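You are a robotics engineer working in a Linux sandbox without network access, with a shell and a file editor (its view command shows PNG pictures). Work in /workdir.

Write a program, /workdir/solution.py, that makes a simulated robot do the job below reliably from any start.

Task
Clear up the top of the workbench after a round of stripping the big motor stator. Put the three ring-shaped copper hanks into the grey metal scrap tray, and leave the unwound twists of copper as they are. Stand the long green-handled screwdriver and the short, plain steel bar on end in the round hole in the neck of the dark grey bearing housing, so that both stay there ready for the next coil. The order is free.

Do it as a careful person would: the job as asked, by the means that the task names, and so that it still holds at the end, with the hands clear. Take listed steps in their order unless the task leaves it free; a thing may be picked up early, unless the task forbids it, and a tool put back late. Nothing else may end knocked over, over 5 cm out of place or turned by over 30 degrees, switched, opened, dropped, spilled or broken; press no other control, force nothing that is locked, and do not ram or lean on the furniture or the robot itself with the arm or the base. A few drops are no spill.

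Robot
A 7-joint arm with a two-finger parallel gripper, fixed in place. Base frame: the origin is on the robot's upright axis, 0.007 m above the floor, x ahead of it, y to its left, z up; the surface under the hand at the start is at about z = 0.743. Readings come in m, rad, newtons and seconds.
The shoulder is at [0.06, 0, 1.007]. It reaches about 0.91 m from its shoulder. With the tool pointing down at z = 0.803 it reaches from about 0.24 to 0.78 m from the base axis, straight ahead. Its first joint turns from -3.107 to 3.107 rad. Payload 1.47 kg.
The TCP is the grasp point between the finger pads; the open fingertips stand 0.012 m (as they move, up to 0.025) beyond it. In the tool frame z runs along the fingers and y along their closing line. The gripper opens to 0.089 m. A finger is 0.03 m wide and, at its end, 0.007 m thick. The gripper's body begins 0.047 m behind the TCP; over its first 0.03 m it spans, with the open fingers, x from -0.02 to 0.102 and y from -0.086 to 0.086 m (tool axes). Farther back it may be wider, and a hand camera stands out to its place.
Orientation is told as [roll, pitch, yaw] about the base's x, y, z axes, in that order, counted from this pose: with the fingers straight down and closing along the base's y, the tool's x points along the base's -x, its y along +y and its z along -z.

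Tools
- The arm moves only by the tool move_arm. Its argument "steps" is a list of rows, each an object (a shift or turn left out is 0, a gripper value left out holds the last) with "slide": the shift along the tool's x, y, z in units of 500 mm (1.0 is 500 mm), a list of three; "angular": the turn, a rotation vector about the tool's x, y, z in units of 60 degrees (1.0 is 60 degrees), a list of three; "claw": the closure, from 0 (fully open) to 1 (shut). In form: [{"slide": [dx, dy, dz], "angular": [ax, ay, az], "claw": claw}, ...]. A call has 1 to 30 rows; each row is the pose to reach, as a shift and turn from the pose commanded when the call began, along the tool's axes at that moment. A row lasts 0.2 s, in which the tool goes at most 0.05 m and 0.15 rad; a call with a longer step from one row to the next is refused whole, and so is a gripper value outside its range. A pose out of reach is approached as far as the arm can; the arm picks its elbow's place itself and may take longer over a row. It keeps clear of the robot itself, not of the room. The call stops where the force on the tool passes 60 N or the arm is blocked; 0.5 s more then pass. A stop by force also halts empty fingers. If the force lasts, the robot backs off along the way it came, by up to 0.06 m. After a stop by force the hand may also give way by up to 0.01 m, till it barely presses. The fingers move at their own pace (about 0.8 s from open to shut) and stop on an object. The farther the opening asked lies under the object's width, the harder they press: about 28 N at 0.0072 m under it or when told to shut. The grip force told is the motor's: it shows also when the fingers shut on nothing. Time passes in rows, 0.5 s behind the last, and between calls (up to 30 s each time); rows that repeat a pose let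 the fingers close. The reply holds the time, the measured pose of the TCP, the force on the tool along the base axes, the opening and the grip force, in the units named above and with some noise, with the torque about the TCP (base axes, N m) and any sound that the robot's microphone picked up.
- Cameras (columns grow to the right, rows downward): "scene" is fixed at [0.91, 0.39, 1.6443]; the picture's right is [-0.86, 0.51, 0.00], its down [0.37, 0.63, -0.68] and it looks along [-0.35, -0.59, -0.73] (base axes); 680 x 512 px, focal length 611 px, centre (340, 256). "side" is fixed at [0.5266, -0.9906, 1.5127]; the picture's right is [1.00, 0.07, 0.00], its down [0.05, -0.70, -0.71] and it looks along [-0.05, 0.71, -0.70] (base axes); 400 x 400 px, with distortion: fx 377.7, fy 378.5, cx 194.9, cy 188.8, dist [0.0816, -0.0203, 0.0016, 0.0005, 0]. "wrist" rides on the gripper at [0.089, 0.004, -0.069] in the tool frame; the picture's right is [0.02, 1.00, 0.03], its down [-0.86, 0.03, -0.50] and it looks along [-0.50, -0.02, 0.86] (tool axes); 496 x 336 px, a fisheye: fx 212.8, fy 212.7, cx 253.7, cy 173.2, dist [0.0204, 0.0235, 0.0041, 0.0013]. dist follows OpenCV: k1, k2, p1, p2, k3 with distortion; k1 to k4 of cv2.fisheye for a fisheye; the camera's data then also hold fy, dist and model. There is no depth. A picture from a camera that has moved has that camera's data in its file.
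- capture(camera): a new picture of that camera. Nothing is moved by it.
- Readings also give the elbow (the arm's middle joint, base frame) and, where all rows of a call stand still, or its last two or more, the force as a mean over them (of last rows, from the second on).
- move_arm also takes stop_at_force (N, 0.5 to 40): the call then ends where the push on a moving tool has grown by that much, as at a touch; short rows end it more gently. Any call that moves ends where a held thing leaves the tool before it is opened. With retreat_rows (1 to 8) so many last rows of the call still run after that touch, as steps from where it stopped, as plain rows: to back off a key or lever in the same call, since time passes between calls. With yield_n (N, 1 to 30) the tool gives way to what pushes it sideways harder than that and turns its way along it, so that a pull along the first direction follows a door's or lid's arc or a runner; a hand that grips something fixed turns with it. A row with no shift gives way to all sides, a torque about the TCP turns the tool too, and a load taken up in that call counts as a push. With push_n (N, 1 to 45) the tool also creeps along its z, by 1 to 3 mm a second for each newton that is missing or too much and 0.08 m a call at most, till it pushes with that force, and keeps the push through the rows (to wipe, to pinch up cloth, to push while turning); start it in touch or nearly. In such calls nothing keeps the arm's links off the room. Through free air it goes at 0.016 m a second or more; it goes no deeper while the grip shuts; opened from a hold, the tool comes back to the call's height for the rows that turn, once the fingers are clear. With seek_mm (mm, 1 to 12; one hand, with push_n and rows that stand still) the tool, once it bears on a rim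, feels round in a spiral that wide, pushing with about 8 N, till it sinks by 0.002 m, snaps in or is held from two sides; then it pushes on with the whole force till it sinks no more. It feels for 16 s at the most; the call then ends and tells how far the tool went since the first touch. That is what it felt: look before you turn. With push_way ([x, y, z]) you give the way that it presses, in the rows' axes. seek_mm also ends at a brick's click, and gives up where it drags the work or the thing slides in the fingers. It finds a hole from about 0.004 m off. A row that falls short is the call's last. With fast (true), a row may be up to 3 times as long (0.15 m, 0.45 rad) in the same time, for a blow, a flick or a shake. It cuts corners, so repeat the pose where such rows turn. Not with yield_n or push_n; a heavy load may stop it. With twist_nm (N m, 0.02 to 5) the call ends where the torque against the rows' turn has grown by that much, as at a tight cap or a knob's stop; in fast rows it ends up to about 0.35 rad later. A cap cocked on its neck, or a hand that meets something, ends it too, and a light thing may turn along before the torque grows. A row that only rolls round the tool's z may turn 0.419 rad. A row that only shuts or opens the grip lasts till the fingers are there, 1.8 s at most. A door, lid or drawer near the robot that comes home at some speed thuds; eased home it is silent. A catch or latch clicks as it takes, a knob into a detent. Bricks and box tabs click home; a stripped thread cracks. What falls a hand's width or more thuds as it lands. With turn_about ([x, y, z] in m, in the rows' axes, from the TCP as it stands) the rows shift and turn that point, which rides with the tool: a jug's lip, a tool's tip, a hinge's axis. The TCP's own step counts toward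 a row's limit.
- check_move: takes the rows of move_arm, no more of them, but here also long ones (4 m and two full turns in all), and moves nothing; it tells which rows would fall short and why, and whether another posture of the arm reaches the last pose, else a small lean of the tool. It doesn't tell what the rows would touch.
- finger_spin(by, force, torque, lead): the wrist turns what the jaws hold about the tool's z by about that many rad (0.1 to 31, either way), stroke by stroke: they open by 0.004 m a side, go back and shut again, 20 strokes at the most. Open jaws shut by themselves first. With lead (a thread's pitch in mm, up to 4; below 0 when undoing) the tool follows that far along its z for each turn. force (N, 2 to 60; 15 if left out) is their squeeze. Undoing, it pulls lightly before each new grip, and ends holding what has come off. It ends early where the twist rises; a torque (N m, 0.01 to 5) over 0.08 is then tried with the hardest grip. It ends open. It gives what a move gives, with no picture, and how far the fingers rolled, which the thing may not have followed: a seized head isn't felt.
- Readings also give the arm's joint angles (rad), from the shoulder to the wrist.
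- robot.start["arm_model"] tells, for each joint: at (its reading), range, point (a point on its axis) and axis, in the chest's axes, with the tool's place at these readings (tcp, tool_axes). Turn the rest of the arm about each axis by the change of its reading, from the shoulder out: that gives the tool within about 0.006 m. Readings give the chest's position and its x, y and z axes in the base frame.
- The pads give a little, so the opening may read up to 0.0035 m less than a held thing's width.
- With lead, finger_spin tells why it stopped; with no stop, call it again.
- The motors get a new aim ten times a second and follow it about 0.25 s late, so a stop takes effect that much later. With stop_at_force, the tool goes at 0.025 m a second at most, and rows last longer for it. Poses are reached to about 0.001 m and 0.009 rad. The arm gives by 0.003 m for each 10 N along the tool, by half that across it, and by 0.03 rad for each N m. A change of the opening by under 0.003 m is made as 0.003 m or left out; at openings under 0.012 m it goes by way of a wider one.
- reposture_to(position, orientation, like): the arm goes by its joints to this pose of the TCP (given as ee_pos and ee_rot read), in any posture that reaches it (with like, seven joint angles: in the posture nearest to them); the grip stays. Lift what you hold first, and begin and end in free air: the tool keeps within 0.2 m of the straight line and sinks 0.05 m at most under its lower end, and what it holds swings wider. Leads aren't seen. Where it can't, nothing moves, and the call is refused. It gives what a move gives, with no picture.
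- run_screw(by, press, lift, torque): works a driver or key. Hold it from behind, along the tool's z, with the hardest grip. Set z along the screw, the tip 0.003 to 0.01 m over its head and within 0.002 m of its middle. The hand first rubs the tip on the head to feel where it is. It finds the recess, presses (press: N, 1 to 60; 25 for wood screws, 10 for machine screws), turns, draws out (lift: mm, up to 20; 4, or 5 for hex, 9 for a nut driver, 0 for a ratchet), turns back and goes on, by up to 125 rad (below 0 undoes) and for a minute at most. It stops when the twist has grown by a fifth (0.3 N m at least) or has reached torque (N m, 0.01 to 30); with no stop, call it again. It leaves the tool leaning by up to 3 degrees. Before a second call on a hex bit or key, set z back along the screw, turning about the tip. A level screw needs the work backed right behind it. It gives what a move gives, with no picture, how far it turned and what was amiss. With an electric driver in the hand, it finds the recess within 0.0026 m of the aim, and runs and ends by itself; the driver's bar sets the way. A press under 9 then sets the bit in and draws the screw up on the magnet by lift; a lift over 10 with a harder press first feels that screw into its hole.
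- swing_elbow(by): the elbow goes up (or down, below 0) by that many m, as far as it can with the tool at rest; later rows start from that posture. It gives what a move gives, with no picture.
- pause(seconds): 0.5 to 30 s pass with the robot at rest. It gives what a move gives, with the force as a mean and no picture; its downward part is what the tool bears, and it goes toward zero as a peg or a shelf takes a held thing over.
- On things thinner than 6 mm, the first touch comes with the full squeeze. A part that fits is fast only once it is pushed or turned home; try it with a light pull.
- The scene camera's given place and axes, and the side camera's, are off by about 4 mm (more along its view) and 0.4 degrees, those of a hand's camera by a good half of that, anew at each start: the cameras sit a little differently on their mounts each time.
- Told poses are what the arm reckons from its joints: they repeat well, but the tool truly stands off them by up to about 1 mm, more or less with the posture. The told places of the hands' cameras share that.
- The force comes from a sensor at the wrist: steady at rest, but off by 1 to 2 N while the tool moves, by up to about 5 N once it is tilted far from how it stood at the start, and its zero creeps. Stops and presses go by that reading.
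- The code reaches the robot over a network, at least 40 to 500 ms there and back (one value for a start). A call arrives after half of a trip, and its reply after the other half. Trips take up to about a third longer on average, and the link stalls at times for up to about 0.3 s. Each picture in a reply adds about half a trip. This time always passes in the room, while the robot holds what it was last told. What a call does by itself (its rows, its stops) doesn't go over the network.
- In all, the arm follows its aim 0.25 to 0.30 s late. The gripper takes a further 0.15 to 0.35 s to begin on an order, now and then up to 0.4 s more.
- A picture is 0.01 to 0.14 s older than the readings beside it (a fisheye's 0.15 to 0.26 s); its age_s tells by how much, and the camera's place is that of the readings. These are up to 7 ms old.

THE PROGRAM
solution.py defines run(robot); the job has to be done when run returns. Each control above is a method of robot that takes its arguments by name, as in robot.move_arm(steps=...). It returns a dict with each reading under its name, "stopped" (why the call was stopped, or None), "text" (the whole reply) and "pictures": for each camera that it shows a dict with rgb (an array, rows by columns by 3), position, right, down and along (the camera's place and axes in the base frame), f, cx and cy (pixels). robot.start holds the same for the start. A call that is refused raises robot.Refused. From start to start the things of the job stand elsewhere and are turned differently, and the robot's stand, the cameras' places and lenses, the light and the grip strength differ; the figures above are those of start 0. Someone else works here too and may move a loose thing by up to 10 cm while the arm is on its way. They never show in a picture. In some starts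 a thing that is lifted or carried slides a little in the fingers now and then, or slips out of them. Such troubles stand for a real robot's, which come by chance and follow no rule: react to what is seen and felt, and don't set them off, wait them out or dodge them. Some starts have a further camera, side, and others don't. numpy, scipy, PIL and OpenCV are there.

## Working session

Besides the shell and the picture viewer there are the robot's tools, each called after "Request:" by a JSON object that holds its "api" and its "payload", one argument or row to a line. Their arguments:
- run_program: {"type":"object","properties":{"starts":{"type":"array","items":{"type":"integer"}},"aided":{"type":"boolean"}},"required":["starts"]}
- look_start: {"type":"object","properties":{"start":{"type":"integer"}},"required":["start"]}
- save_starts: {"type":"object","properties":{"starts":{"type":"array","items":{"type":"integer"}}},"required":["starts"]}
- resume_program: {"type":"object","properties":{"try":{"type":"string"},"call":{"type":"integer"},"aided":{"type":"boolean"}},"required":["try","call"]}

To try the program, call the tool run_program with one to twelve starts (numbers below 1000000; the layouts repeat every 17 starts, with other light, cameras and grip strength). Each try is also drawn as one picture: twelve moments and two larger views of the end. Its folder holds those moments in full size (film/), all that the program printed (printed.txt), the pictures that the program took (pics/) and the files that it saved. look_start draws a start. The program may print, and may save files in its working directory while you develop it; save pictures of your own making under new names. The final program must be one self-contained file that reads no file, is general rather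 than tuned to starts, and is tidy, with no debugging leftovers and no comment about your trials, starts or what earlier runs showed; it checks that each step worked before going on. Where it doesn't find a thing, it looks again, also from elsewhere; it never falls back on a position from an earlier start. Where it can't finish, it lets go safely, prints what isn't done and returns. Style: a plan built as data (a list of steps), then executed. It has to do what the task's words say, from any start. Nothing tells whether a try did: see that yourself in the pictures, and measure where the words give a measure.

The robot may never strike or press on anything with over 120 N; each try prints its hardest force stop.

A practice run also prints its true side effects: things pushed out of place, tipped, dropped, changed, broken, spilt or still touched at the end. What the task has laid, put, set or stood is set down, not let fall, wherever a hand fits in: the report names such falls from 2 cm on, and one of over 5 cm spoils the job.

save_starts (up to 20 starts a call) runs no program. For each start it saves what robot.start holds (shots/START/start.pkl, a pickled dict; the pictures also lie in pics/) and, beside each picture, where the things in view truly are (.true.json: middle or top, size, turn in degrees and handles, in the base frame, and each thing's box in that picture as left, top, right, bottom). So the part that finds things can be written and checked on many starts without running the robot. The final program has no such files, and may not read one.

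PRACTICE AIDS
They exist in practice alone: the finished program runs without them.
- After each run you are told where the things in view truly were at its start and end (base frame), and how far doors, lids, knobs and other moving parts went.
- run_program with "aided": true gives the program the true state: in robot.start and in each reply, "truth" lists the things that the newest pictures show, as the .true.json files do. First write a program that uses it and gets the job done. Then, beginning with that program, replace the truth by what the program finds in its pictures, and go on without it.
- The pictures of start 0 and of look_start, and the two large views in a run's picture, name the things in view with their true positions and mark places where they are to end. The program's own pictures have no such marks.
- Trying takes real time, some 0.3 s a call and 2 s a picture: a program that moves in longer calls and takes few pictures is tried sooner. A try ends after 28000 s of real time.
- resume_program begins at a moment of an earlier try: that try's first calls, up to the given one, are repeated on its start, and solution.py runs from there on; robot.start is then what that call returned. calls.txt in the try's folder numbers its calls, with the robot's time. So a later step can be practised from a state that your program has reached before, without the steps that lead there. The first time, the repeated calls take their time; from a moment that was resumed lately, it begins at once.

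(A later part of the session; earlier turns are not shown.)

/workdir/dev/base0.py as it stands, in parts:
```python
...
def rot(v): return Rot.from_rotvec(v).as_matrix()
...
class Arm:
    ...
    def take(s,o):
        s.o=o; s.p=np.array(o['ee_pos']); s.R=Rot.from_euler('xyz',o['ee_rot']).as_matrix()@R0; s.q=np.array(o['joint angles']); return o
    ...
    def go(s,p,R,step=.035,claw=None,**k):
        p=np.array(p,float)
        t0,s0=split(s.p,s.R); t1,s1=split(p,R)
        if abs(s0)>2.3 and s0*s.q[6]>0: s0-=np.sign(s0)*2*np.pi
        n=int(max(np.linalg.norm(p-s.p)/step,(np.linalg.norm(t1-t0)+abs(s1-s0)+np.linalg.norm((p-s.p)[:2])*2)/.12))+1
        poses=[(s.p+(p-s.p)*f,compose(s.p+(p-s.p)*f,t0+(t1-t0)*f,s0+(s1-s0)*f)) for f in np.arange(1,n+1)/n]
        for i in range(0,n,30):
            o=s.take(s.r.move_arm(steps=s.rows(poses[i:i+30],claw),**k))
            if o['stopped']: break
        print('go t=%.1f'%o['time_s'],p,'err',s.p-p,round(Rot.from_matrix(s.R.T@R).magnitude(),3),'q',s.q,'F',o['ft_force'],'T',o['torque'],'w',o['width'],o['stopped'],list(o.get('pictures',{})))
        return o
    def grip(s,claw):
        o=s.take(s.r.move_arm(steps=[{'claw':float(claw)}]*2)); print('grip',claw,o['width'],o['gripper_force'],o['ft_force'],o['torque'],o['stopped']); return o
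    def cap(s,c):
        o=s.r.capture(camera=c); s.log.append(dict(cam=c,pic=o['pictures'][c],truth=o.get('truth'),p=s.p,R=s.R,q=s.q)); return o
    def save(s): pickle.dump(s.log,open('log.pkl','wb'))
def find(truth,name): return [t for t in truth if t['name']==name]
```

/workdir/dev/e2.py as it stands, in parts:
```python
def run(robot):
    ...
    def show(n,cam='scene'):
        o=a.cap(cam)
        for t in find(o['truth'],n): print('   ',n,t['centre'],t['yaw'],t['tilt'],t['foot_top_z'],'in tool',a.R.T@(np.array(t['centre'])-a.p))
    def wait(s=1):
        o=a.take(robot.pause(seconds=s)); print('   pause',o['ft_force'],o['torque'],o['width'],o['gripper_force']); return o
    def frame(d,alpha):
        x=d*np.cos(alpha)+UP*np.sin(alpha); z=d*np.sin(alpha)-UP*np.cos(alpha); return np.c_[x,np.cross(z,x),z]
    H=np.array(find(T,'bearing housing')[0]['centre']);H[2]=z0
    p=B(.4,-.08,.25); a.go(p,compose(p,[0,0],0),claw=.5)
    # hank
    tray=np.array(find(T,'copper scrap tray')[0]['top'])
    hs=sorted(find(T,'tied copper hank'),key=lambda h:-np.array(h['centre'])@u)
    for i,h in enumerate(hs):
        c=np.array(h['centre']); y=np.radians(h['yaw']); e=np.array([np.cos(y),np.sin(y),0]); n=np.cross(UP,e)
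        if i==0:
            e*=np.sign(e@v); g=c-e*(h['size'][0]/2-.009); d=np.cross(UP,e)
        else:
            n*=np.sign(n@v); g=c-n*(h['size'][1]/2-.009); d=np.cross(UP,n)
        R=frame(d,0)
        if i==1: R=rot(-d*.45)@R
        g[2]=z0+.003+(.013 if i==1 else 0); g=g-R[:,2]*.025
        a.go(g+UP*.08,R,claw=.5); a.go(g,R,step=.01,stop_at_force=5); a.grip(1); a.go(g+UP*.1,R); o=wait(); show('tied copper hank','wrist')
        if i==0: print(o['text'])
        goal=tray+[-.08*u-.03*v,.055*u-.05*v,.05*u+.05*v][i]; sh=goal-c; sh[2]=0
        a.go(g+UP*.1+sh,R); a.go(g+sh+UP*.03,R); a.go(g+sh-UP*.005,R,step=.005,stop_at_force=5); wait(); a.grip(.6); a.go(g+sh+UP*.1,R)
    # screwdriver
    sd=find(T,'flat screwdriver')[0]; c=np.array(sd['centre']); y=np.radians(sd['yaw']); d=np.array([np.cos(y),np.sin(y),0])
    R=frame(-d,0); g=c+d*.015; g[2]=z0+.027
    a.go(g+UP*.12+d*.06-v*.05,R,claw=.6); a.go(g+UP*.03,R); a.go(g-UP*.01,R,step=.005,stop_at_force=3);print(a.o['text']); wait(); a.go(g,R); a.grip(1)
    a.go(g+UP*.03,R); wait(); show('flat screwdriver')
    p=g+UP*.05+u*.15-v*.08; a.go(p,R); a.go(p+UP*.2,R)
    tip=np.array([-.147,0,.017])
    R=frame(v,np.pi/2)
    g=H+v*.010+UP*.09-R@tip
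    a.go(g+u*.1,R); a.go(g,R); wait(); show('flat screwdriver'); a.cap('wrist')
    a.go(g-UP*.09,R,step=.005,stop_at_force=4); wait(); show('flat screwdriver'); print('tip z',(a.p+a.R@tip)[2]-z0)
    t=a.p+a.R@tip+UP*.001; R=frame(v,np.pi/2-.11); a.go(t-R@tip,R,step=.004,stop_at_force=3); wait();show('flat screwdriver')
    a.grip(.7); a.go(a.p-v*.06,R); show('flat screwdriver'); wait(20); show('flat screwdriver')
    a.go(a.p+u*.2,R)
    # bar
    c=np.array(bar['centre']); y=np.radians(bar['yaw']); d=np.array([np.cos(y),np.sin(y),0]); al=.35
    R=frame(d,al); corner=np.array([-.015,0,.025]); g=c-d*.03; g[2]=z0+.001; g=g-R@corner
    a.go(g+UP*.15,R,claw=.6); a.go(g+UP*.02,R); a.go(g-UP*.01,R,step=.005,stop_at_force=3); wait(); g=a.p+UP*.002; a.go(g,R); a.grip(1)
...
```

```bash
cd /workdir; cut -c1-200 runs/005_start5/printed.txt | head -44
```

```text
go t=6.6 [0.4848 0.3001 1.008 ] err [ 0.0004 -0.0005  0.0003] 0.004 q [ 1.375  0.213 -0.843  1.74   0.168  1.264 -0.124] F [0.2, -0.1, 0.5] T [-0.01, 0.0, 0.01] w 0.0451 None []
go t=8.5 [0.491  0.3855 0.866 ] err [ 0.0006 -0.0001  0.    ] 0.007 q [ 1.227  0.538 -0.599  1.712  0.353  0.998 -0.801] F [0.2, 0.0, 0.2] T [-0.02, 0.01, 0.0] w 0.0451 None []
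go t=12.3 [0.491  0.3855 0.786 ] err [ 0.0002  0.0002 -0.0005] 0.006 q [ 1.171  0.663 -0.513  1.752  0.417  0.841 -0.848] F [-0.2, 0.0, 0.4] T [-0.01, -0.04, 0.02] w 0.0449 None []
grip 1 0.0293 28.0 [0.9, -0.6, 1.1] [-0.02, -0.12, -0.05] None
go t=15.2 [0.491  0.3855 0.886 ] err [ 0.0002 -0.     -0.0011] 0.012 q [ 1.222  0.518 -0.6    1.679  0.337  1.056 -0.798] F [0.0, 0.1, -3.2] T [0.04, 0.15, 0.01] w 0.0293 None []
   pause [-0.1, 0.3, -3.0] [-0.01, 0.14, 0.01] 0.0293 27.9
    tied copper hank [0.543, 0.372, 0.868] -15.0 1 [0.855, 0.881] in tool [0.0005 0.054  0.0165]
    tied copper hank [0.542, 0.217, 0.77] -84.0 0 [0.758, 0.782] in tool [-0.1492  0.0936  0.1148]
    tied copper hank [0.65, 0.185, 0.77] -91.0 0 [0.758, 0.782] in tool [-0.1523  0.2062  0.1141]
time_s: 16.8
ee_pos: [0.4908, 0.3855, 0.8849]
ee_rot: [-0.007, -0.004, -1.831]
ft_force: [-0.1, 0.3, -3.0]
mean force: [-0.05, 0.07, -2.97]
torque: [-0.01, 0.14, 0.01]
width: 0.0293
gripper_force: 27.9
joint angles: [1.225, 0.517, -0.602, 1.681, 0.333, 1.054, -0.794]
elbow: [0.1498, 0.1621, 1.2401]
chest position: [-0.0, 0.0001, 1.0069]
chest axes: [[1.0, 0.0, -0.0001], [0.0, 1.0, 0.0], [0.0001, 0.0, 1.0]]
go t=18.6 [0.4597 0.5743 0.886 ] err [ 0.0014 -0.0002  0.0002] 0.006 q [ 1.154  1.014 -0.463  0.796  0.396  1.389 -0.487] F [0.6, -0.1, -2.5] T [0.06, 0.19, 0.01] w 0.0293 None []
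go t=19.8 [0.4597 0.5743 0.816 ] err [-0.0005  0.0009  0.0013] 0.005 q [ 1.175  1.056 -0.436  0.923  0.398  1.229 -0.503] F [-0.1, 0.0, -2.5] T [0.03, 0.12, -0.02] w 0.0293 None []
go t=22.1 [0.4597 0.5743 0.781 ] err [-0.0006  0.0002  0.0088] 0.004 q [ 1.171  1.087 -0.419  0.942  0.398  1.182 -0.504] F [0.2, -0.1, -2.1] T [0.0, 0.04, 0.01] w 0.0293 stopped in row 8: the force o
   pause [0.1, 0.0, -1.7] [-0.02, 0.04, 0.0] 0.0293 27.8
grip 0.6 0.036 0.1 [0.1, 0.2, 0.2] [-0.05, 0.0, -0.01] None
go t=26.9 [0.4597 0.5743 0.886 ] err [-0.      0.0008 -0.0007] 0.007 q [ 1.129  1.025 -0.412  0.766  0.351  1.403 -0.459] F [0.1, 0.1, 0.3] T [-0.01, 0.01, 0.0] w 0.036 None []
go t=31.1 [0.4954 0.2121 0.8765] err [ 0.0009 -0.0004  0.0005] 0.002 q [ 1.255 -0.009 -0.812  2.485 -0.576  0.278 -0.71 ] F [0.9, 0.3, 0.7] T [-0.07, 0.16, -0.02] w 0.0449 None []
go t=35.7 [0.4954 0.2121 0.7965] err [-0.0003 -0.0002  0.0008] 0.004 q [ 1.164  0.284 -0.703  2.529 -0.309 -0.024 -0.85 ] F [0.7, 0.5, 0.0] T [-0.05, 0.1, -0.02] w 0.0449 None []
grip 1 0.0144 27.7 [1.1, 0.4, 0.2] [-0.04, 0.15, -0.01] None
go t=38.8 [0.4954 0.2121 0.8965] err [-0.0011  0.0005  0.0004] 0.007 q [ 1.386 -0.093 -0.927  2.466 -0.651  0.37  -0.653] F [0.9, 0.2, -2.7] T [-0.04, 0.24, 0.0] w 0.0132 None []
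   pause [0.9, 0.5, -2.6] [-0.09, 0.26, -0.03] 0.0132 28.1
    tied copper hank [0.511, 0.56, 0.773] -15.0 0 [0.761, 0.785] in tool [ 0.3439 -0.0091  0.1341]
    tied copper hank [0.542, 0.217, 0.861] -84.0 11 [0.841, 0.882] in tool [-0.0003  0.0272  0.0531]
    tied copper hank [0.65, 0.185, 0.77] -91.0 0 [0.758, 0.782] in tool [-0.0429  0.0814  0.1805]
go t=44.5 [0.4449 0.6878 0.8965] err [-0.0003 -0.0164 -0.003 ] 0.013 q [ 1.229  1.311 -0.469  0.314  0.073  1.306 -0.545] F [0.8, 0.6, -2.6] T [-0.11, 0.24, -0.04] w 0.0132 None []
go t=45.6 [0.4449 0.6878 0.8265] err [-0.0014 -0.011   0.0329] 0.014 q [ 1.274  1.262 -0.447  0.517  0.038  1.161 -0.518] F [1.1, 0.2, -2.4] T [-0.03, 0.29, 0.01] w 0.0132 None []
go t=47.4 [0.4449 0.6878 0.7915] err [-0.0013 -0.009   0.0442] 0.006 q [ 1.241  1.365 -0.438  0.38   0.04   1.194 -0.496] F [0.6, 0.4, -2.6] T [-0.08, 0.22, -0.02] w 0.0132 None []
   pause [0.8, 0.4, -2.7] [-0.07, 0.23, -0.02] 0.0132 27.9
grip 0.6 0.0355 0.1 [0.9, 0.5, 0.0] [-0.08, 0.11, -0.04] None
go t=51.3 [0.4449 0.6878 0.8965] err [-0.0031 -0.009  -0.0517] 0.006 q [ 1.255  1.326 -0.44   0.429  0.038  1.185 -0.501] F [1.2, 0.3, 0.0] T [-0.05, 0.17, -0.02] w 0.0355 None []
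go t=55.7 [0.614  0.1856 0.866 ] err [-0.0005 -0.0006  0.0013] 0.006 q [ 0.656  0.508 -0.4    1.693  0.232  0.984 -1.374] F [0.2, 0.3, -0.2] T [-0.06, 0.04, 0.0] w 0.0444 None []
go t=59.5 [0.614  0.1856 0.786 ] err [-0.0007 -0.     -0.0011] 0.004 q [ 0.642  0.641 -0.37   1.74   0.304  0.813 -1.428] F [0.1, 0.2, -0.1] T [-0.05, 0.01, 0.0] w 0.0444 None []
grip 1 0.0187 28.0 [0.3, -0.4, 0.4] [0.19, 0.01, -0.02] None
```

```bash
cd /workdir; python3 - <<'E'
s=open('dev/e2.py').read()
s=s.replace("for i,h in enumerate(hs):","for i,h in list(enumerate(hs))[2:]:").replace(".05*u+.05*v]","-.07*u-.04*v]")
open('dev/e2.py','w').write(s)
E
cat dev/base0.py dev/e2.py > solution.py
```

```text
(no output)
```

Request:
{"api": "run_program", "payload": {
  "starts": [5],
  "aided": true
}}

```text
start 5: the program ran to its end; ended at 159 s after 67 calls; force stops 0; side effects: screwdriver was dropped, not set down; picture: runs/006_start5/film.png
truly, at the start (base frame, m): tied copper hank middle [0.549, 0.37, 0.77], turned -15.0 degrees; copper scrap tray top [0.544, 0.64, 0.761], turned -90.0 degrees; tied copper hank middle [0.542, 0.217, 0.77], turned -84.0 degrees; tied copper hank middle [0.65, 0.185, 0.77], turned -91.0 degrees; flat screwdriver middle [0.683, 0.05, 0.77], turned 68.0 degrees; steel bar middle [0.681, 0.279, 0.764], turned -11.0 degrees; press lever middle [0.544, -0.189, 0.937], turned to -0.0 degrees (shut 0.0, open 100.0); bearing housing middle [0.551, 0.054, 0.794], turned -98.0 degrees; press ram middle [0.529, -0.287, 0.86], slid to -0.0 (shut 0.0, open 0.038); bolt and nut middle [0.585, -0.165, 0.766], turned -107.0 degrees; rubber sealing ring middle [0.663, -0.102, 0.76], turned -89.0 degrees; bolt and nut middle [0.633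, -0.154, 0.766], turned -110.0 degrees; bolt and nut middle [0.668, -0.165, 0.785], turned -74.0 degrees
truly, at the end (base frame, m): tied copper hank middle [0.549, 0.37, 0.77], turned -15.0 degrees; copper scrap tray top [0.544, 0.64, 0.761], turned -90.0 degrees; tied copper hank middle [0.538, 0.217, 0.77], turned -85.0 degrees; tied copper hank middle [0.506, 0.57, 0.773], turned -91.0 degrees; flat screwdriver middle [0.737, 0.063, 0.783], turned -170.0 degrees; bearing housing bore top [0.519, 0.068, 0.774], turned -96.0 degrees; steel bar middle [0.641, -0.014, 0.772], turned 157.0 degrees; bearing housing middle [0.519, 0.068, 0.794], turned -96.0 degrees; press lever middle [0.544, -0.189, 0.937], turned to -0.0 degrees (shut 0.0, open 100.0); rubber sealing ring middle [0.663, -0.102, 0.76], turned -89.0 degrees; 21 mm shim ring middle [0.73, -0.028, 0.76], turned -74.0 degrees; bolt and nut middle [0.585, -0.165, 0.766], turned -107.0 degrees; hex nut middle [0.724, -0.068, 0.767], turned -86.0 degrees; bolt and nut middle [0.633, -0.154, 0.766], turned -110.0 degrees; pulled copper coil middle [0.72, 0.387, 0.767]; half drawn copper coil middle [0.831, 0.227, 0.794]
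truly, parts that move: press lever turns from 0 (shut) to 100 (open) degrees: -0 at the start, -0 to -0 on the way, -0 at the end; press ram slides from 0 (shut) to 38 (open) mm: -0 at the start, -0 to -0 on the way, -0 at the end
087] 0.002 q [ 1.278  1.066 -1.007  1.616  0.934  0.716  0.201] F [0.8, 0.0, 0.8] T [-0.01, 0.11, 0.0] w 0.0355 stopped in row 6: the force on the tool changed by as much as was asked; the commanded pose now lies on the row's line, as far along as the tool got []
   pause [0.5, 0.3, 0.4] [-0.06, 0.09, -0.02] 0.0355 0.3
go t=105.2 [0.6565 0.284  0.7883] err [0.0001 0.0001 0.0004] 0.002 q [ 1.279  1.061 -1.009  1.616  0.93   0.717  0.202] F [0.5, 0.1, 0.0] T [-0.01, 0.08, -0.01] w 0.0355 None []
grip 1 0.0108 28.3 [0.9, 0.4, 0.1] [-0.02, 0.11, -0.02] None
go t=107.9 [0.6565 0.284  0.8883] err [-0.0001 -0.0001 -0.0004] 0.007 q [ 1.333  0.932 -1.15   1.585  0.805  0.894  0.244] F [0.8, 0.4, -0.7] T [-0.02, 0.18, -0.01] w 0.0108 None []
   pause [0.6, 0.2, -1.1] [-0.03, 0.13, -0.01] 0.0108 28.0
    steel bar [0.681, 0.279, 0.863] -11.0 1 [0.857, 0.868] in tool [ 0.0148 -0.0001  0.0317]
go t=117.3 [0.5234 0.1918 0.963 ] err [-0.0003 -0.0001  0.0005] 0.002 q [ 2.04   0.874 -1.426  2.169 -0.496  0.841 -1.241] F [2.5, 0.8, -1.9] T [-0.09, 0.11, -0.34] w 0.0108 None []
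go t=119.6 [0.5289 0.0719 0.963 ] err [ 0.0002 -0.0002  0.0001] 0.006 q [ 2.061  0.812 -1.637  2.449 -0.752  0.567 -1.147] F [2.6, 1.1, -2.2] T [-0.11, 0.09, -0.35] w 0.0108 None []
   pause [2.4, 0.8, -2.2] [-0.13, 0.07, -0.32] 0.0108 27.6
    steel bar [0.545, 0.053, 0.938] -135.0 90 [0.848, 1.028] in tool [ 0.015  -0.0001  0.0317]
go t=123.0 [0.5289 0.0719 0.873 ] err [ 0.     -0.      0.0718] 0.003 q [ 2.019  0.833 -1.581  2.452 -0.752  0.545 -1.1  ] F [2.2, 1.0, 0.1] T [-0.12, 0.05, -0.31] w 0.0108 stopped in row 6: the force on the tool changed by as much as was asked; the commanded pose now lies on the row's line, as far along as the tool got []
   pause [2.3, 0.7, -0.3] [-0.14, 0.05, -0.31] 0.0108 27.6
    steel bar [0.545, 0.053, 0.92] -177.0 89 [0.83, 1.01] in tool [ 0.0148 -0.0003  0.0319]
tip z 0.07182556573321652
grip 0.7 0.0259 0.1 [2.2, 0.6, -0.7] [-0.12, 0.06, -0.29] None
go t=128.2 [0.4632 0.1474 0.9448] err [-0.0003  0.001   0.0001] 0.002 q [ 2.274  0.557 -1.503  2.407 -0.84   0.97  -0.935] F [2.4, 0.7, -1.0] T [-0.16, 0.05, -0.31] w 0.0259 None []
    steel bar [0.641, -0.014, 0.772] 157.0 35 [0.756, 0.787] in tool [0.0801 0.0274 0.2843]
   pause [2.3, 0.7, -1.1] [-0.17, 0.04, -0.31] 0.0259 0.1
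    steel bar [0.641, -0.014, 0.772] 157.0 35 [0.756, 0.787] in tool [0.0802 0.027  0.2841]
    flat screwdriver [0.737, 0.063, 0.783] -170.0 31 [0.753, 0.813] in tool [0.0683 0.15   0.2851]
```

```bash
cd /workdir; sed -n 14,62p runs/006_start5/printed.txt | grep -v -e chest -e elbow| sed 's/q \[[^]]*\]//' | cut -c1-170
```

```text
grip 0.6 0.0355 0.0 [0.1, 0.1, -0.1] [-0.03, 0.0, 0.0] None
go t=29.2 [0.4712 0.5689 0.886 ] err [-0.0002 -0.0006 -0.001 ] 0.003  F [-0.2, 0.4, -0.4] T [-0.07, 0.0, 0.02] w 0.0355 None []
go t=36.9 [0.6611 0.1173 0.905 ] err [-0.0003 -0.0004  0.0003] 0.005  F [-0.2, 0.1, -0.1] T [-0.02, -0.05, 0.01] w 0.036 None []
go t=38.4 [0.6886 0.0639 0.815 ] err [-0.0004  0.0003 -0.001 ] 0.003  F [0.1, 0.0, -0.1] T [-0.01, 0.0, 0.01] w 0.0355 None []
go t=40.7 [0.6886 0.0639 0.775 ] err [-0.0003 -0.0007  0.0076] 0.003  F [0.2, -0.2, 0.9] T [-0.04, 0.0, 0.0] w 0.0355 stopped in row 8: the force on the tool changed by a
time_s: 40.7
ee_pos: [0.6883, 0.0632, 0.7826]
ee_rot: [0.0, 0.002, 1.185]
ft_force: [0.2, -0.2, 0.9]
torque: [-0.04, 0.0, 0.0]
width: 0.0355
gripper_force: 0.0
joint angles: [0.747, 1.044, -0.965, 1.429, 0.895, 1.141, 1.595]
joints allow a turn about the tool's z of: [1.571, -5.585]
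stopped in row 8: the force on the tool changed by as much as was asked; the commanded pose now lies on the row's line, as far along as the tool got
   pause [0.0, 0.0, 0.4] [-0.03, 0.01, 0.0] 0.0355 0.0
go t=43.8 [0.6886 0.0639 0.785 ] err [-0.0002 -0.0005 -0.0012] 0.002  F [0.2, 0.1, -0.3] T [-0.04, 0.03, -0.01] w 0.0355 None []
grip 1 0.0084 28.0 [-0.5, 0.1, 0.3] [-0.07, 0.06, -0.07] None
go t=46.4 [0.6886 0.0639 0.815 ] err [ 0.0002 -0.0004 -0.0004] 0.007  F [0.4, 0.2, -2.0] T [0.13, -0.03, 0.01] w 0.0084 None []
   pause [-0.2, 0.1, -2.0] [0.13, -0.1, 0.01] 0.0079 27.6
go t=49.8 [0.6019 0.2101 0.835 ] err [ 0.0012 -0.0003  0.0017] 0.034  F [4.6, -1.1, -0.4] T [-0.08, -0.08, 0.78] w 0.0149 None []
go t=51.6 [0.6019 0.2101 1.035 ] err [ 0.0011 -0.0018 -0.0018] 0.031  F [0.4, 0.6, -1.8] T [0.09, -0.03, 0.0] w 0.0079 None []
go t=59.5 [0.5395 0.1536 0.995 ] err [ 0.0006 -0.001  -0.0005] 0.005  F [2.8, 1.3, -2.0] T [0.0, 0.07, -0.17] w 0.0079 None []
go t=61.3 [0.544  0.0537 0.995 ] err [0.0001 0.0003 0.001 ] 0.006  F [2.7, 1.0, -2.1] T [0.0, 0.04, -0.15] w 0.0079 None []
   pause [3.0, 1.4, -1.7] [-0.01, 0.09, -0.18] 0.0079 27.8
    flat screwdriver [0.562, 0.055, 1.011] -176.0 85 [0.848, 1.174] in tool [0.0153 0.0003 0.018 ]
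go t=64.8 [0.544  0.0537 0.905 ] err [-0.      0.      0.0706] 0.006  F [3.1, 1.0, 0.1] T [0.01, 0.06, -0.13] w 0.0079 stopped in row 6: the force on the tool changed by 
   pause [3.1, 1.0, 0.1] [0.0, 0.06, -0.13] 0.0079 27.7
    flat screwdriver [0.562, 0.055, 0.991] -175.0 85 [0.828, 1.154] in tool [ 0.0154 -0.0003  0.0181]
tip z 0.07056527145663527
go t=68.0 [0.5598 0.054  0.9775] err [ 0.0008 -0.0001  0.0003] 0.007  F [2.7, 1.0, -1.8] T [-0.01, 0.13, -0.13] w 0.0079 None []
   pause [2.8, 1.0, -1.8] [-0.01, 0.14, -0.12] 0.0079 27.8
    flat screwdriver [0.579, 0.055, 0.991] -177.0 81 [0.828, 1.153] in tool [0.0155 0.0002 0.0175]
grip 0.7 0.0264 0.1 [2.7, 0.9, -0.1] [0.0, 0.04, -0.12] None
go t=72.1 [0.5001 0.0517 0.9774] err [-0.0011 -0.0001  0.0006] 0.006  F [2.9, 1.0, 0.3] T [-0.01, 0.1, -0.13] w 0.0264 None []
    flat screwdriver [0.737, 0.06, 0.783] -168.0 31 [0.753, 0.813] in tool [-0.1672  0.0022  0.2584]
   pause [2.8, 1.1, 0.1] [-0.01, 0.07, -0.14] 0.0264 0.1
    flat screwdriver [0.737, 0.06, 0.783] -168.0 30 [0.753, 0.813] in tool [-0.1671  0.0023  0.2574]
go t=96.1 [0.4909 0.2514 0.9778] err [-0.0005  0.0002 -0.0008] 0.007  F [2.4, 1.5, 0.0] T [-0.01, 0.05, -0.21] w 0.0264 None []
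go t=99.7 [0.657  0.2837 0.9376] err [ 0.0013 -0.0002  0.0019] 0.006  F [0.9, 0.3, 0.3] T [-0.03, 0.14, -0.02] w 0.0355 None []
go t=101.1 [0.657  0.2837 0.8076] err [-0.0004 -0.0005 -0.0007] 0.003  F [0.4, 0.8, 0.3] T [-0.12, 0.09, -0.06] w 0.0355 None []
go t=102.8 [0.657  0.2837 0.7776] err [-0.0004  0.0002  0.0087] 0.002  F [0.8, 0.0, 0.8] T [-0.01, 0.11, 0.0] w 0.0355 stopped in row 6: the force on the tool changed by 
   pause [0.5, 0.3, 0.4] [-0.06, 0.09, -0.02] 0.0355 0.3
go t=105.2 [0.6565 0.284  0.7883] err [0.0001 0.0001 0.0004] 0.002  F [0.5, 0.1, 0.0] T [-0.01, 0.08, -0.01] w 0.0355 None []
grip 1 0.0108 28.3 [0.9, 0.4, 0.1] [-0.02, 0.11, -0.02] None
go t=107.9 [0.6565 0.284  0.8883] err [-0.0001 -0.0001 -0.0004] 0.007  F [0.8, 0.4, -0.7] T [-0.02, 0.18, -0.01] w 0.0108 None []
```

View /workdir/runs/006_start5/film.png

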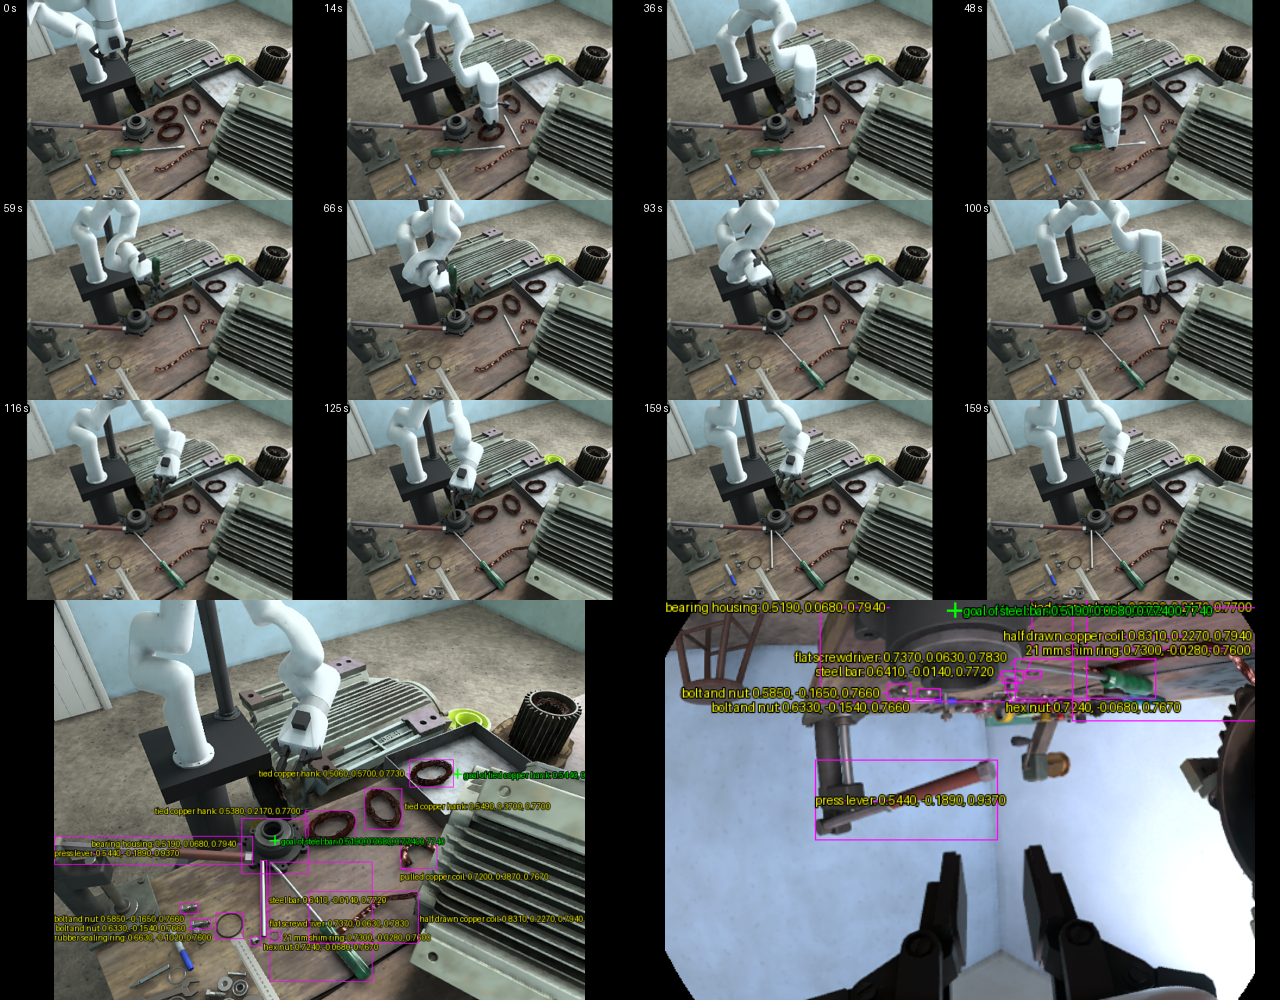

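```bash
cd /workdir; python3 - <<'E'
s=open('dev/e2.py').read()
s=s.replace("p=g+UP*.05+u*.15-v*.08; a.go(p,R); a.go(p+UP*.2,R)","a.go(g+UP*.09+d*.03,R); p=g+UP*.11+u*.15-v*.08; a.go(p,R); a.go(p+UP*.2,R)")
s=s.replace("g=c+d*.015;","g=c-d*.005;").replace("tip=np.array([-.147,0,.017])","tip=np.array([-.167,0,.012])")
s=s.replace("a.go(g+u*.1,R); a.go(g,R); wait(); show('flat screwdriver')","a.go(g+u*.1,R); a.go(g,R); wait(); show('flat screwdriver');show('bearing housing')")
open('dev/e2.py','w').write(s)
s=open('dev/base0.py').read()
s=s.replace("print('go t=","if o['stopped']: print('go t=").replace("o['stopped'],list(o.get('pictures',{})))","o['stopped'][:40])")
open('dev/base0.py','w').write(s)
E
cat dev/base0.py dev/e2.py > solution.py
```

```text
(no output)
```

Request:
{"api": "run_program", "payload": {
  "starts": [5],
  "aided": true
}}

```text
start 5: the program ran to its end; ended at 161 s after 69 calls; force stops 1, the hardest at 91 N; side effects: screwdriver on the floor; bearing housing was pushed out of place; picture: runs/007_start5/film.png
truly, at the start (base frame, m): tied copper hank middle [0.549, 0.37, 0.77], turned -15.0 degrees; copper scrap tray top [0.544, 0.64, 0.761], turned -90.0 degrees; tied copper hank middle [0.542, 0.217, 0.77], turned -84.0 degrees; tied copper hank middle [0.65, 0.185, 0.77], turned -91.0 degrees; flat screwdriver middle [0.683, 0.05, 0.77], turned 68.0 degrees; steel bar middle [0.681, 0.279, 0.764], turned -11.0 degrees; press lever middle [0.544, -0.189, 0.937], turned to -0.0 degrees (shut 0.0, open 100.0); bearing housing middle [0.551, 0.054, 0.794], turned -98.0 degrees; press ram middle [0.529, -0.287, 0.86], slid to -0.0 (shut 0.0, open 0.038); bolt and nut middle [0.585, -0.165, 0.766],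 turned -107.0 degrees; rubber sealing ring middle [0.663, -0.102, 0.76], turned -89.0 degrees; bolt and nut middle [0.633, -0.154, 0.766], turned -110.0 degrees; bolt and nut middle [0.668, -0.165, 0.785], turned -74.0 degrees
truly, at the end (base frame, m): tied copper hank middle [0.56, 0.422, 0.77], turned 1.0 degrees; copper scrap tray top [0.544, 0.641, 0.761], turned -90.0 degrees; tied copper hank middle [0.733, 0.322, 0.77], turned -56.0 degrees; tied copper hank middle [0.507, 0.571, 0.773], turned -91.0 degrees; flat screwdriver middle [0.2, 0.412, 0.021], turned -146.0 degrees; bearing housing bore top [0.626, 0.28, 0.774], turned -155.0 degrees; steel bar middle [0.837, 0.279, 0.764], turned -48.0 degrees; bearing housing middle [0.626, 0.28, 0.794], turned -155.0 degrees; 21 mm shim ring middle [0.73, -0.028, 0.76], turned -74.0 degrees; rubber sealing ring middle [0.663, -0.102, 0.76], turned -89.0 degrees; press lever middle [0.544, -0.189, 0.937], turned to 0.0 degrees (shut 0.0, open 100.0); bolt and nut middle [0.585, -0.165, 0.766], turned -107.0 degrees; hex nut middle [0.724, -0.068, 0.767], turned -86.0 degrees; half drawn copper coil middle [0.831, 0.227, 0.794]; bolt and nut middle [0.633, -0.154, 0.766], turned -110.0 degrees; pulled copper coil middle [0.784, 0.416, 0.767]
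truly, parts that move: press lever turns from 0 (shut) to 100 (open) degrees: -0 at the start, -0 to -0 on the way, 0 at the end; press ram slides from 0 (shut) to 38 (open) mm: -0 at the start, -0 to -0 on the way, 0 at the end
549  0.0539 0.925 ] err [-0.0005 -0.0003  0.016 ] 0.002 q [ 1.147  1.045 -1.011  2.697  0.284 -1.546  0.866] F [3.2, 1.0, 0.2] T [0.0, -0.01, -0.11] w 0.0079 stopped in row 18: the force on the tool
   pause [3.3, 0.9, 0.1] [0.01, 0.0, -0.11] 0.0079 28.1
    flat screwdriver [0.563, 0.054, 0.936] 151.0 90 [0.774, 1.098] in tool [-0.005   0.0002  0.0145]
tip z 0.016000339184052303
go t=68.8 [0.5669 0.0544 0.9423] err [-0.0157 -0.0007 -0.0008] 0.084 q [ 1.155  1.021 -1.031  2.7    0.246 -1.515  0.853] F [3.2, 0.9, -0.5] T [-0.01, 0.04, -0.14] w 0.0079 stopped in row 3: the force on the tool 
   pause [2.6, 0.9, -1.8] [0.01, 0.07, -0.12] 0.0079 28.4
    flat screwdriver [0.566, 0.054, 0.935] -178.0 88 [0.773, 1.098] in tool [-0.0054  0.0003  0.015 ]
grip 0.7 0.0264 0.0 [2.8, 0.6, -1.6] [-0.03, 0.11, -0.09] None
    flat screwdriver [0.503, 0.051, 0.91] 0.0 111 [0.753, 1.067] in tool [-0.0299  0.0007  0.0162]
   pause [2.2, 1.2, 0.1] [0.0, 0.02, -0.14] 0.0264 0.5
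    flat screwdriver [0.503, 0.051, 0.91] 0.0 111 [0.753, 1.067] in tool [-0.0298  0.0005  0.0157]
go t=101.7 [0.657  0.2837 0.8076] err [0.0034 0.0053 0.0626] 0.031 q [ 1.306  0.909 -1.063  1.613  0.775  0.784  0.264] F [0.1, -0.8, -0.9] T [0.05, 0.01, -0.02] w 0.0353 stopped in row 4: the force on the tool 
go t=102.9 [0.657  0.2837 0.7776] err [0.0029 0.0061 0.0887] 0.028 q [ 1.3    0.911 -1.054  1.613  0.773  0.778  0.265] F [-0.6, 0.3, -0.7] T [-0.04, 0.06, 0.0] w 0.0353 stopped in row 3: the force on the tool 
   pause [-0.3, 0.4, -0.7] [-0.04, 0.08, 0.01] 0.0353 0.1
grip 1 0.0144 27.1 [-0.4, -0.9, 0.1] [-0.03, -0.09, -0.02] None
   pause [0.9, 0.3, -2.0] [-0.08, 0.19, -0.04] 0.0144 27.3
    steel bar [0.837, 0.279, 0.764] -48.0 0 [0.758, 0.769] in tool [ 0.0959 -0.0228  0.2521]
   pause [2.1, 0.6, -2.6] [-0.26, -0.13, -0.27] 0.0144 27.2
    steel bar [0.837, 0.279, 0.764] -48.0 0 [0.758, 0.769] in tool [0.1392 0.3749 0.186 ]
   pause [2.2, 0.9, -2.6] [-0.27, -0.11, -0.31] 0.0144 27.1
    steel bar [0.837, 0.279, 0.764] -48.0 0 [0.758, 0.769] in tool [0.0561 0.375  0.155 ]
tip z 3.905666506931471e-05
grip 0.7 0.0264 0.0 [2.2, 0.8, -0.7] [-0.13, 0.06, -0.31] None
    steel bar [0.837, 0.279, 0.764] -48.0 0 [0.758, 0.769] in tool [0.0237 0.3744 0.251 ]
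   pause [2.2, 0.7, -1.1] [-0.16, 0.03, -0.29] 0.0264 0.0
    steel bar [0.837, 0.279, 0.764] -48.0 0 [0.758, 0.769] in tool [0.0243 0.3748 0.2498]
    flat screwdriver [0.2, 0.412, 0.021] -146.0 59 [-0.006, 0.047] in tool [ 0.8984 -0.019   0.0127]
```

```bash
cd /workdir; python3 -c "
import pickle,numpy as np,cv2
from PIL import Image
L=pickle.load(open('runs/004_start3/log.pkl','rb'))
im=L[5]['pic']['rgb'][95:275,150:330]
im=cv2.resize(im,None,fx=4,fy=4,interpolation=cv2.INTER_CUBIC)
Image.fromarray((255*(im/255.)**.5).astype('uint8')).save('/tmp/w.png'); print(L[5]['pic']['position'],L[5]['pic']['f'])
"
```

```text
[0.6284 0.0832 0.9708] 240.7
```

View /tmp/w.png

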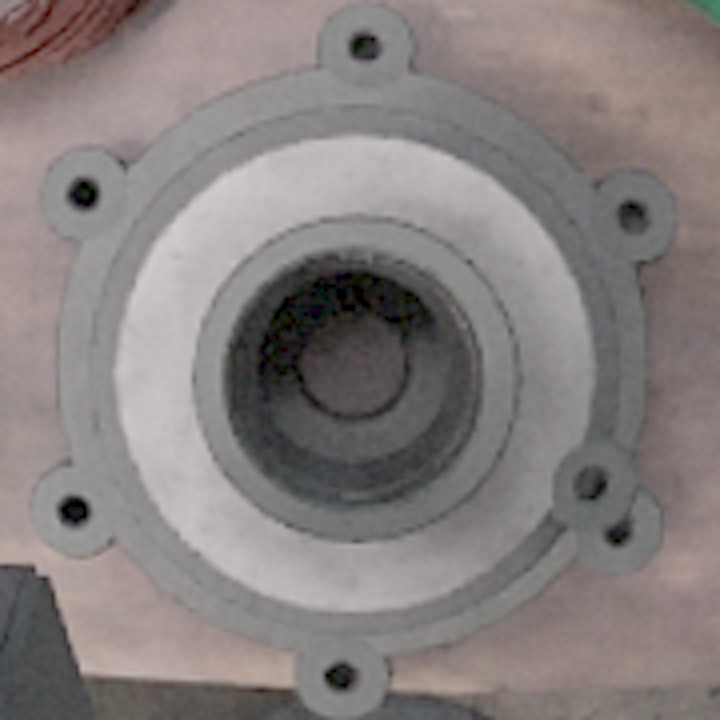

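```bash
cd /workdir; sed -n 26,36p runs/007_start5/calls.txt; cat > dev/e3.py <<'E'
def run(robot):
    a=Arm(robot); z0=.758
    ang=np.radians(-11+103.6); u=np.array([np.cos(ang),np.sin(ang),0]); v=np.array([u[1],-u[0],0])
    def show(n,cam='scene'):
        o=a.cap(cam)
        for t in find(o['truth'],n): print('   ',n,t['centre'],t['yaw'],t['tilt'],t['foot_top_z'],'in tool',a.R.T@(np.array(t['centre'])-a.p), [t['top'] for t in find(o['truth'],'bearing housing bore')])
    def wait(s=1):
        o=a.take(robot.pause(seconds=s)); print('   pause',o['mean force'],o['torque'],o['width'],o['gripper_force']); return o
    H=np.array([.551,.054,z0]); tip=np.array([-.167,0,.0145]); R=a.R
    def to(t,R,**k): a.go(H+t-R@tip,R,**k); print('tip',a.p+a.R@tip-H)
    to(UP*.09,R); to(UP*.03,R,step=.005,stop_at_force=3)
    for d in (u,-u,-v,v):
        to(UP*.03+d*.025,R,step=.002,stop_at_force=1.2); wait(.6); to(UP*.03,R)
    show('flat screwdriver')
    to(UP*.022+v*.016,R); to(UP*.01+v*.016,R,step=.002,stop_at_force=2)
    show('flat screwdriver')
    a.grip(.86); wait(2); show('flat screwdriver'); a.grip(0); wait(2); show('flat screwdriver')
    a.go(a.p-v*.12,R,step=.01); show('flat screwdriver'); wait(30); show('flat screwdriver')
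E
cat dev/base0.py dev/e3.py > solution.py
```

```text
26 50.9 s move_arm
27 57.5 s move_arm
28 58.5 s move_arm
29 60.2 s move_arm
30 61.8 s pause
31 61.8 s capture
32 61.9 s capture
33 62.0 s capture
34 66.1 s move_arm
35 67.6 s pause
36 67.7 s capture
```

Request:
{"api": "resume_program", "payload": {
  "try": "007_start5",
  "call": 30,
  "aided": true
}}

```text
start 5: the program ran to its end; ended at 129 s after 28 calls; force stops 0; side effects: none; picture: runs/008_start5/film.png
truly, at the start (base frame, m): tied copper hank middle [0.549, 0.37, 0.77], turned -15.0 degrees; copper scrap tray top [0.544, 0.64, 0.761], turned -90.0 degrees; tied copper hank middle [0.542, 0.217, 0.77], turned -84.0 degrees; tied copper hank middle [0.65, 0.185, 0.77], turned -91.0 degrees; flat screwdriver middle [0.683, 0.05, 0.77], turned 68.0 degrees; steel bar middle [0.681, 0.279, 0.764], turned -11.0 degrees; press lever middle [0.544, -0.189, 0.937], turned to -0.0 degrees (shut 0.0, open 100.0); bearing housing middle [0.551, 0.054, 0.794], turned -98.0 degrees; press ram middle [0.529, -0.287, 0.86], slid to -0.0 (shut 0.0, open 0.038); bolt and nut middle [0.585, -0.165, 0.766], turned -107.0 degrees; rubber sealing ring middle [0.663, -0.102, 0.76], turned -89.0 degrees; bolt and nut middle [0.633, -0.154, 0.766], turned -110.0 degrees; bolt and nut middle [0.668, -0.165, 0.785], turned -74.0 degrees
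truly, at the end (base frame, m): tied copper hank middle [0.549, 0.37, 0.77], turned -15.0 degrees; copper scrap tray top [0.544, 0.64, 0.761], turned -90.0 degrees; tied copper hank middle [0.538, 0.217, 0.77], turned -85.0 degrees; tied copper hank middle [0.507, 0.57, 0.773], turned -91.0 degrees; flat screwdriver middle [0.573, 0.052, 0.936], turned 160.0 degrees; bearing housing bore top [0.551, 0.054, 0.774], turned -98.0 degrees; steel bar middle [0.681, 0.279, 0.764], turned -11.0 degrees; bearing housing middle [0.551, 0.054, 0.794], turned -98.0 degrees; press lever middle [0.544, -0.189, 0.937], turned to 0.0 degrees (shut 0.0, open 100.0); bolt and nut middle [0.585, -0.165, 0.766], turned -107.0 degrees; rubber sealing ring middle [0.663, -0.102, 0.76], turned -89.0 degrees; bolt and nut middle [0.633, -0.154, 0.766], turned -110.0 degrees; bolt and nut middle [0.668, -0.165, 0.785], turned -74.0 degrees; 21 mm shim ring middle [0.73, -0.028, 0.76], turned -74.0 degrees; press ram middle [0.529, -0.287, 0.86], slid to 0.0 (shut 0.0, open 0.038); hex nut middle [0.724, -0.068, 0.767], turned -86.0 degrees
truly, parts that move: press lever turns from 0 (shut) to 100 (open) degrees: -0 at the start, -0 to -0 on the way, 0 at the end; press ram slides from 0 (shut) to 38 (open) mm: -0 at the start, -0 to -0 on the way, 0 at the end
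0.5356 0.0781 0.955 ] err [ 0.0009 -0.0089 -0.0003] 0.006 q [ 1.248  0.977 -1.042  2.752  0.304 -1.497  0.82 ] F [3.0, 1.0, -1.9] T [0.01, 0.04, -0.13] w 0.0079 stopped in row 11: the force on the tool
tip [-0.0003  0.0151  0.0297]
   pause [2.99, 0.3, -1.77] [-0.13, -0.01, -0.15] 0.0079 28.1
tip [-0.0009  0.0004  0.0294]
go t=73.0 [0.5379 0.0282 0.955 ] err [-0.0005  0.0088 -0.0003] 0.005 q [ 1.121  1.002 -1.065  2.745  0.197 -1.595  0.862] F [2.8, 1.0, -1.9] T [0.02, 0.03, -0.14] w 0.0079 stopped in row 10: the force on the tool
tip [ 0.0001 -0.0155  0.0296]
   pause [2.75, 1.15, -1.79] [0.0, 0.02, -0.16] 0.0079 28.0
tip [-0.0001  0.0002  0.0293]
go t=77.9 [0.5118 0.052  0.955 ] err [0.0073 0.0013 0.0005] 0.006 q [ 1.199  0.967 -1.03   2.805  0.284 -1.587  0.829] F [3.1, 1.1, -1.7] T [0.02, 0.04, -0.15] w 0.0079 stopped in row 11: the force on the tool
tip [-0.0168  0.0002  0.0306]
   pause [3.03, 1.07, -1.72] [0.02, 0.04, -0.16] 0.0079 28.3
tip [-0.0011 -0.001   0.0299]
go t=82.7 [0.5617 0.0543 0.955 ] err [-0.0073 -0.0005 -0.0003] 0.006 q [ 1.147  0.974 -1.042  2.695  0.227 -1.517  0.815] F [1.8, 0.9, -1.4] T [0.0, 0.17, -0.12] w 0.0079 stopped in row 12: the force on the tool
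tip [0.0168 0.0008 0.0296]
   pause [1.5, 0.72, -1.92] [-0.07, 0.33, -0.13] 0.0079 28.0
tip [0.0016 0.0003 0.0306]
    flat screwdriver [0.553, 0.055, 0.951] -139.0 90 [0.789, 1.113] in tool [-0.0046 -0.0006  0.0152] []
tip [0.0167 0.0011 0.0217]
go t=87.1 [0.5527 0.0539 0.935 ] err [-0.0001 -0.0004  0.0063] 0.002 q [ 1.11   1.011 -0.986  2.679  0.269 -1.55   0.82 ] F [2.9, 1.5, 0.0] T [0.03, -0.01, -0.18] w 0.0079 stopped in row 5: the force on the tool 
tip [0.0157 0.0007 0.0163]
    flat screwdriver [0.568, 0.054, 0.936] 153.0 90 [0.774, 1.098] in tool [-0.0053  0.0002  0.0154] []
grip 0.86 0.0125 0.0 [3.0, 0.7, 0.2] [0.0, 0.03, -0.1] None
   pause [2.91, 0.98, 0.11] [0.0, 0.06, -0.12] 0.0125 0.0
    flat screwdriver [0.573, 0.052, 0.936] 161.0 87 [0.773, 1.098] in tool [-0.0052  0.0022  0.0201] []
grip 0 0.0888 0.2 [2.8, 0.9, 0.0] [0.0, 0.01, -0.12] None
   pause [2.85, 1.02, 0.06] [0.0, 0.03, -0.12] 0.0888 0.1
    flat screwdriver [0.573, 0.052, 0.936] 160.0 87 [0.773, 1.098] in tool [-0.0052  0.0022  0.0201] []
    flat screwdriver [0.573, 0.052, 0.936] 160.0 87 [0.773, 1.098] in tool [-0.0051  0.002   0.14  ] []
   pause [2.85, 1.02, 0.12] [0.01, 0.04, -0.15] 0.0888 0.0
    flat screwdriver [0.573, 0.052, 0.936] 160.0 87 [0.773, 1.098] in tool [-0.0047  0.0022  0.1406] []
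```

```bash
cd /workdir; python3 - <<'E'
s=open('dev/e3.py').read()
s=s[:s.index("    for d in (u,")]+'''
    R=rot(np.cross(UP,v)*.07)@R
    to(UP*.03,R);to(UP*.022-v*.017,R); to(UP*.01-v*.017,R,step=.002,stop_at_force=2)
    show('flat screwdriver')
    a.grip(.7); wait(2); show('flat screwdriver'); a.grip(0)
    a.go(a.p-v*.05,R,step=.01); show('flat screwdriver'); wait(30); show('flat screwdriver')
'''
open('dev/e4.py','w').write(s)
E
cat dev/base0.py dev/e4.py > solution.py
```

```text
(no output)
```

Request:
{"api": "resume_program", "payload": {
  "try": "007_start5",
  "call": 30,
  "aided": true
}}

```text
start 5: the program ran to its end; ended at 107 s after 14 calls; force stops 0; side effects: none; picture: runs/009_start5/film.png
truly, at the start (base frame, m): tied copper hank middle [0.549, 0.37, 0.77], turned -15.0 degrees; copper scrap tray top [0.544, 0.64, 0.761], turned -90.0 degrees; tied copper hank middle [0.542, 0.217, 0.77], turned -84.0 degrees; tied copper hank middle [0.65, 0.185, 0.77], turned -91.0 degrees; flat screwdriver middle [0.683, 0.05, 0.77], turned 68.0 degrees; steel bar middle [0.681, 0.279, 0.764], turned -11.0 degrees; press lever middle [0.544, -0.189, 0.937], turned to -0.0 degrees (shut 0.0, open 100.0); bearing housing middle [0.551, 0.054, 0.794], turned -98.0 degrees; press ram middle [0.529, -0.287, 0.86], slid to -0.0 (shut 0.0, open 0.038); bolt and nut middle [0.585, -0.165, 0.766], turned -107.0 degrees; rubber sealing ring middle [0.663, -0.102, 0.76], turned -89.0 degrees; bolt and nut middle [0.633, -0.154, 0.766], turned -110.0 degrees; bolt and nut middle [0.668, -0.165, 0.785], turned -74.0 degrees
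truly, at the end (base frame, m): tied copper hank middle [0.549, 0.37, 0.77], turned -15.0 degrees; copper scrap tray top [0.544, 0.64, 0.761], turned -90.0 degrees; tied copper hank middle [0.538, 0.217, 0.77], turned -85.0 degrees; tied copper hank middle [0.507, 0.57, 0.773], turned -91.0 degrees; flat screwdriver middle [0.677, 0.033, 0.81], turned 167.0 degrees; steel bar middle [0.681, 0.279, 0.764], turned -11.0 degrees; bearing housing middle [0.551, 0.054, 0.794], turned -98.0 degrees; press lever middle [0.544, -0.189, 0.937], turned to 0.0 degrees (shut 0.0, open 100.0); bolt and nut middle [0.585, -0.165, 0.766], turned -107.0 degrees; rubber sealing ring middle [0.663, -0.102, 0.76], turned -89.0 degrees; bolt and nut middle [0.633, -0.154, 0.766], turned -110.0 degrees; 21 mm shim ring middle [0.73, -0.028, 0.76], turned -74.0 degrees; hex nut middle [0.724, -0.068, 0.767], turned -86.0 degrees; bolt and nut middle [0.668, -0.165, 0.785], turned -74.0 degrees; press ram middle [0.529, -0.287, 0.86], slid to 0.0 (shut 0.0, open 0.038); marker pen middle [0.667, -0.206, 0.765], turned -173.0 degrees
truly, parts that move: press lever turns from 0 (shut) to 100 (open) degrees: -0 at the start, -0 to -0 on the way, 0 at the end; press ram slides from 0 (shut) to 38 (open) mm: -0 at the start, -0 to -0 on the way, 0 at the end
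tip [-0.0008 -0.      0.0897]
tip [ 0.0015 -0.0004  0.0306]
tip [-0.0009  0.0004  0.0293]
tip [-0.0172 -0.0009  0.0225]
go t=68.8 [0.5315 0.0529 0.9356] err [ 0.0001 -0.      0.0063] 0.001 q [ 1.213  0.981 -1.073  2.784  0.195 -1.508  0.853] F [2.9, 1.0, 0.0] T [0.02, 0.07, -0.12] w 0.0079 stopped in row 6: the force on the tool 
tip [-0.0169 -0.0007  0.0163]
    flat screwdriver [0.546, 0.054, 0.936] -179.0 86 [0.773, 1.098] in tool [-0.0049 -0.0004  0.0148] []
grip 0.7 0.0264 0.1 [2.6, 1.0, 0.0] [0.01, 0.06, -0.12] None
   pause [2.79, 1.04, 0.11] [0.01, 0.07, -0.12] 0.0264 0.1
    flat screwdriver [0.677, 0.033, 0.81] 167.0 13 [0.758, 0.862] in tool [-0.1212  0.0266  0.1535] []
grip 0 0.0883 0.1 [2.7, 1.1, 0.3] [0.0, 0.09, -0.14] None
    flat screwdriver [0.677, 0.033, 0.81] 167.0 13 [0.758, 0.862] in tool [-0.1173  0.0273  0.2031] []
   pause [2.92, 1.01, 0.03] [-0.01, 0.03, -0.11] 0.0883 0.1
    flat screwdriver [0.677, 0.033, 0.81] 167.0 13 [0.758, 0.862] in tool [-0.1171  0.0267  0.2033] []
```

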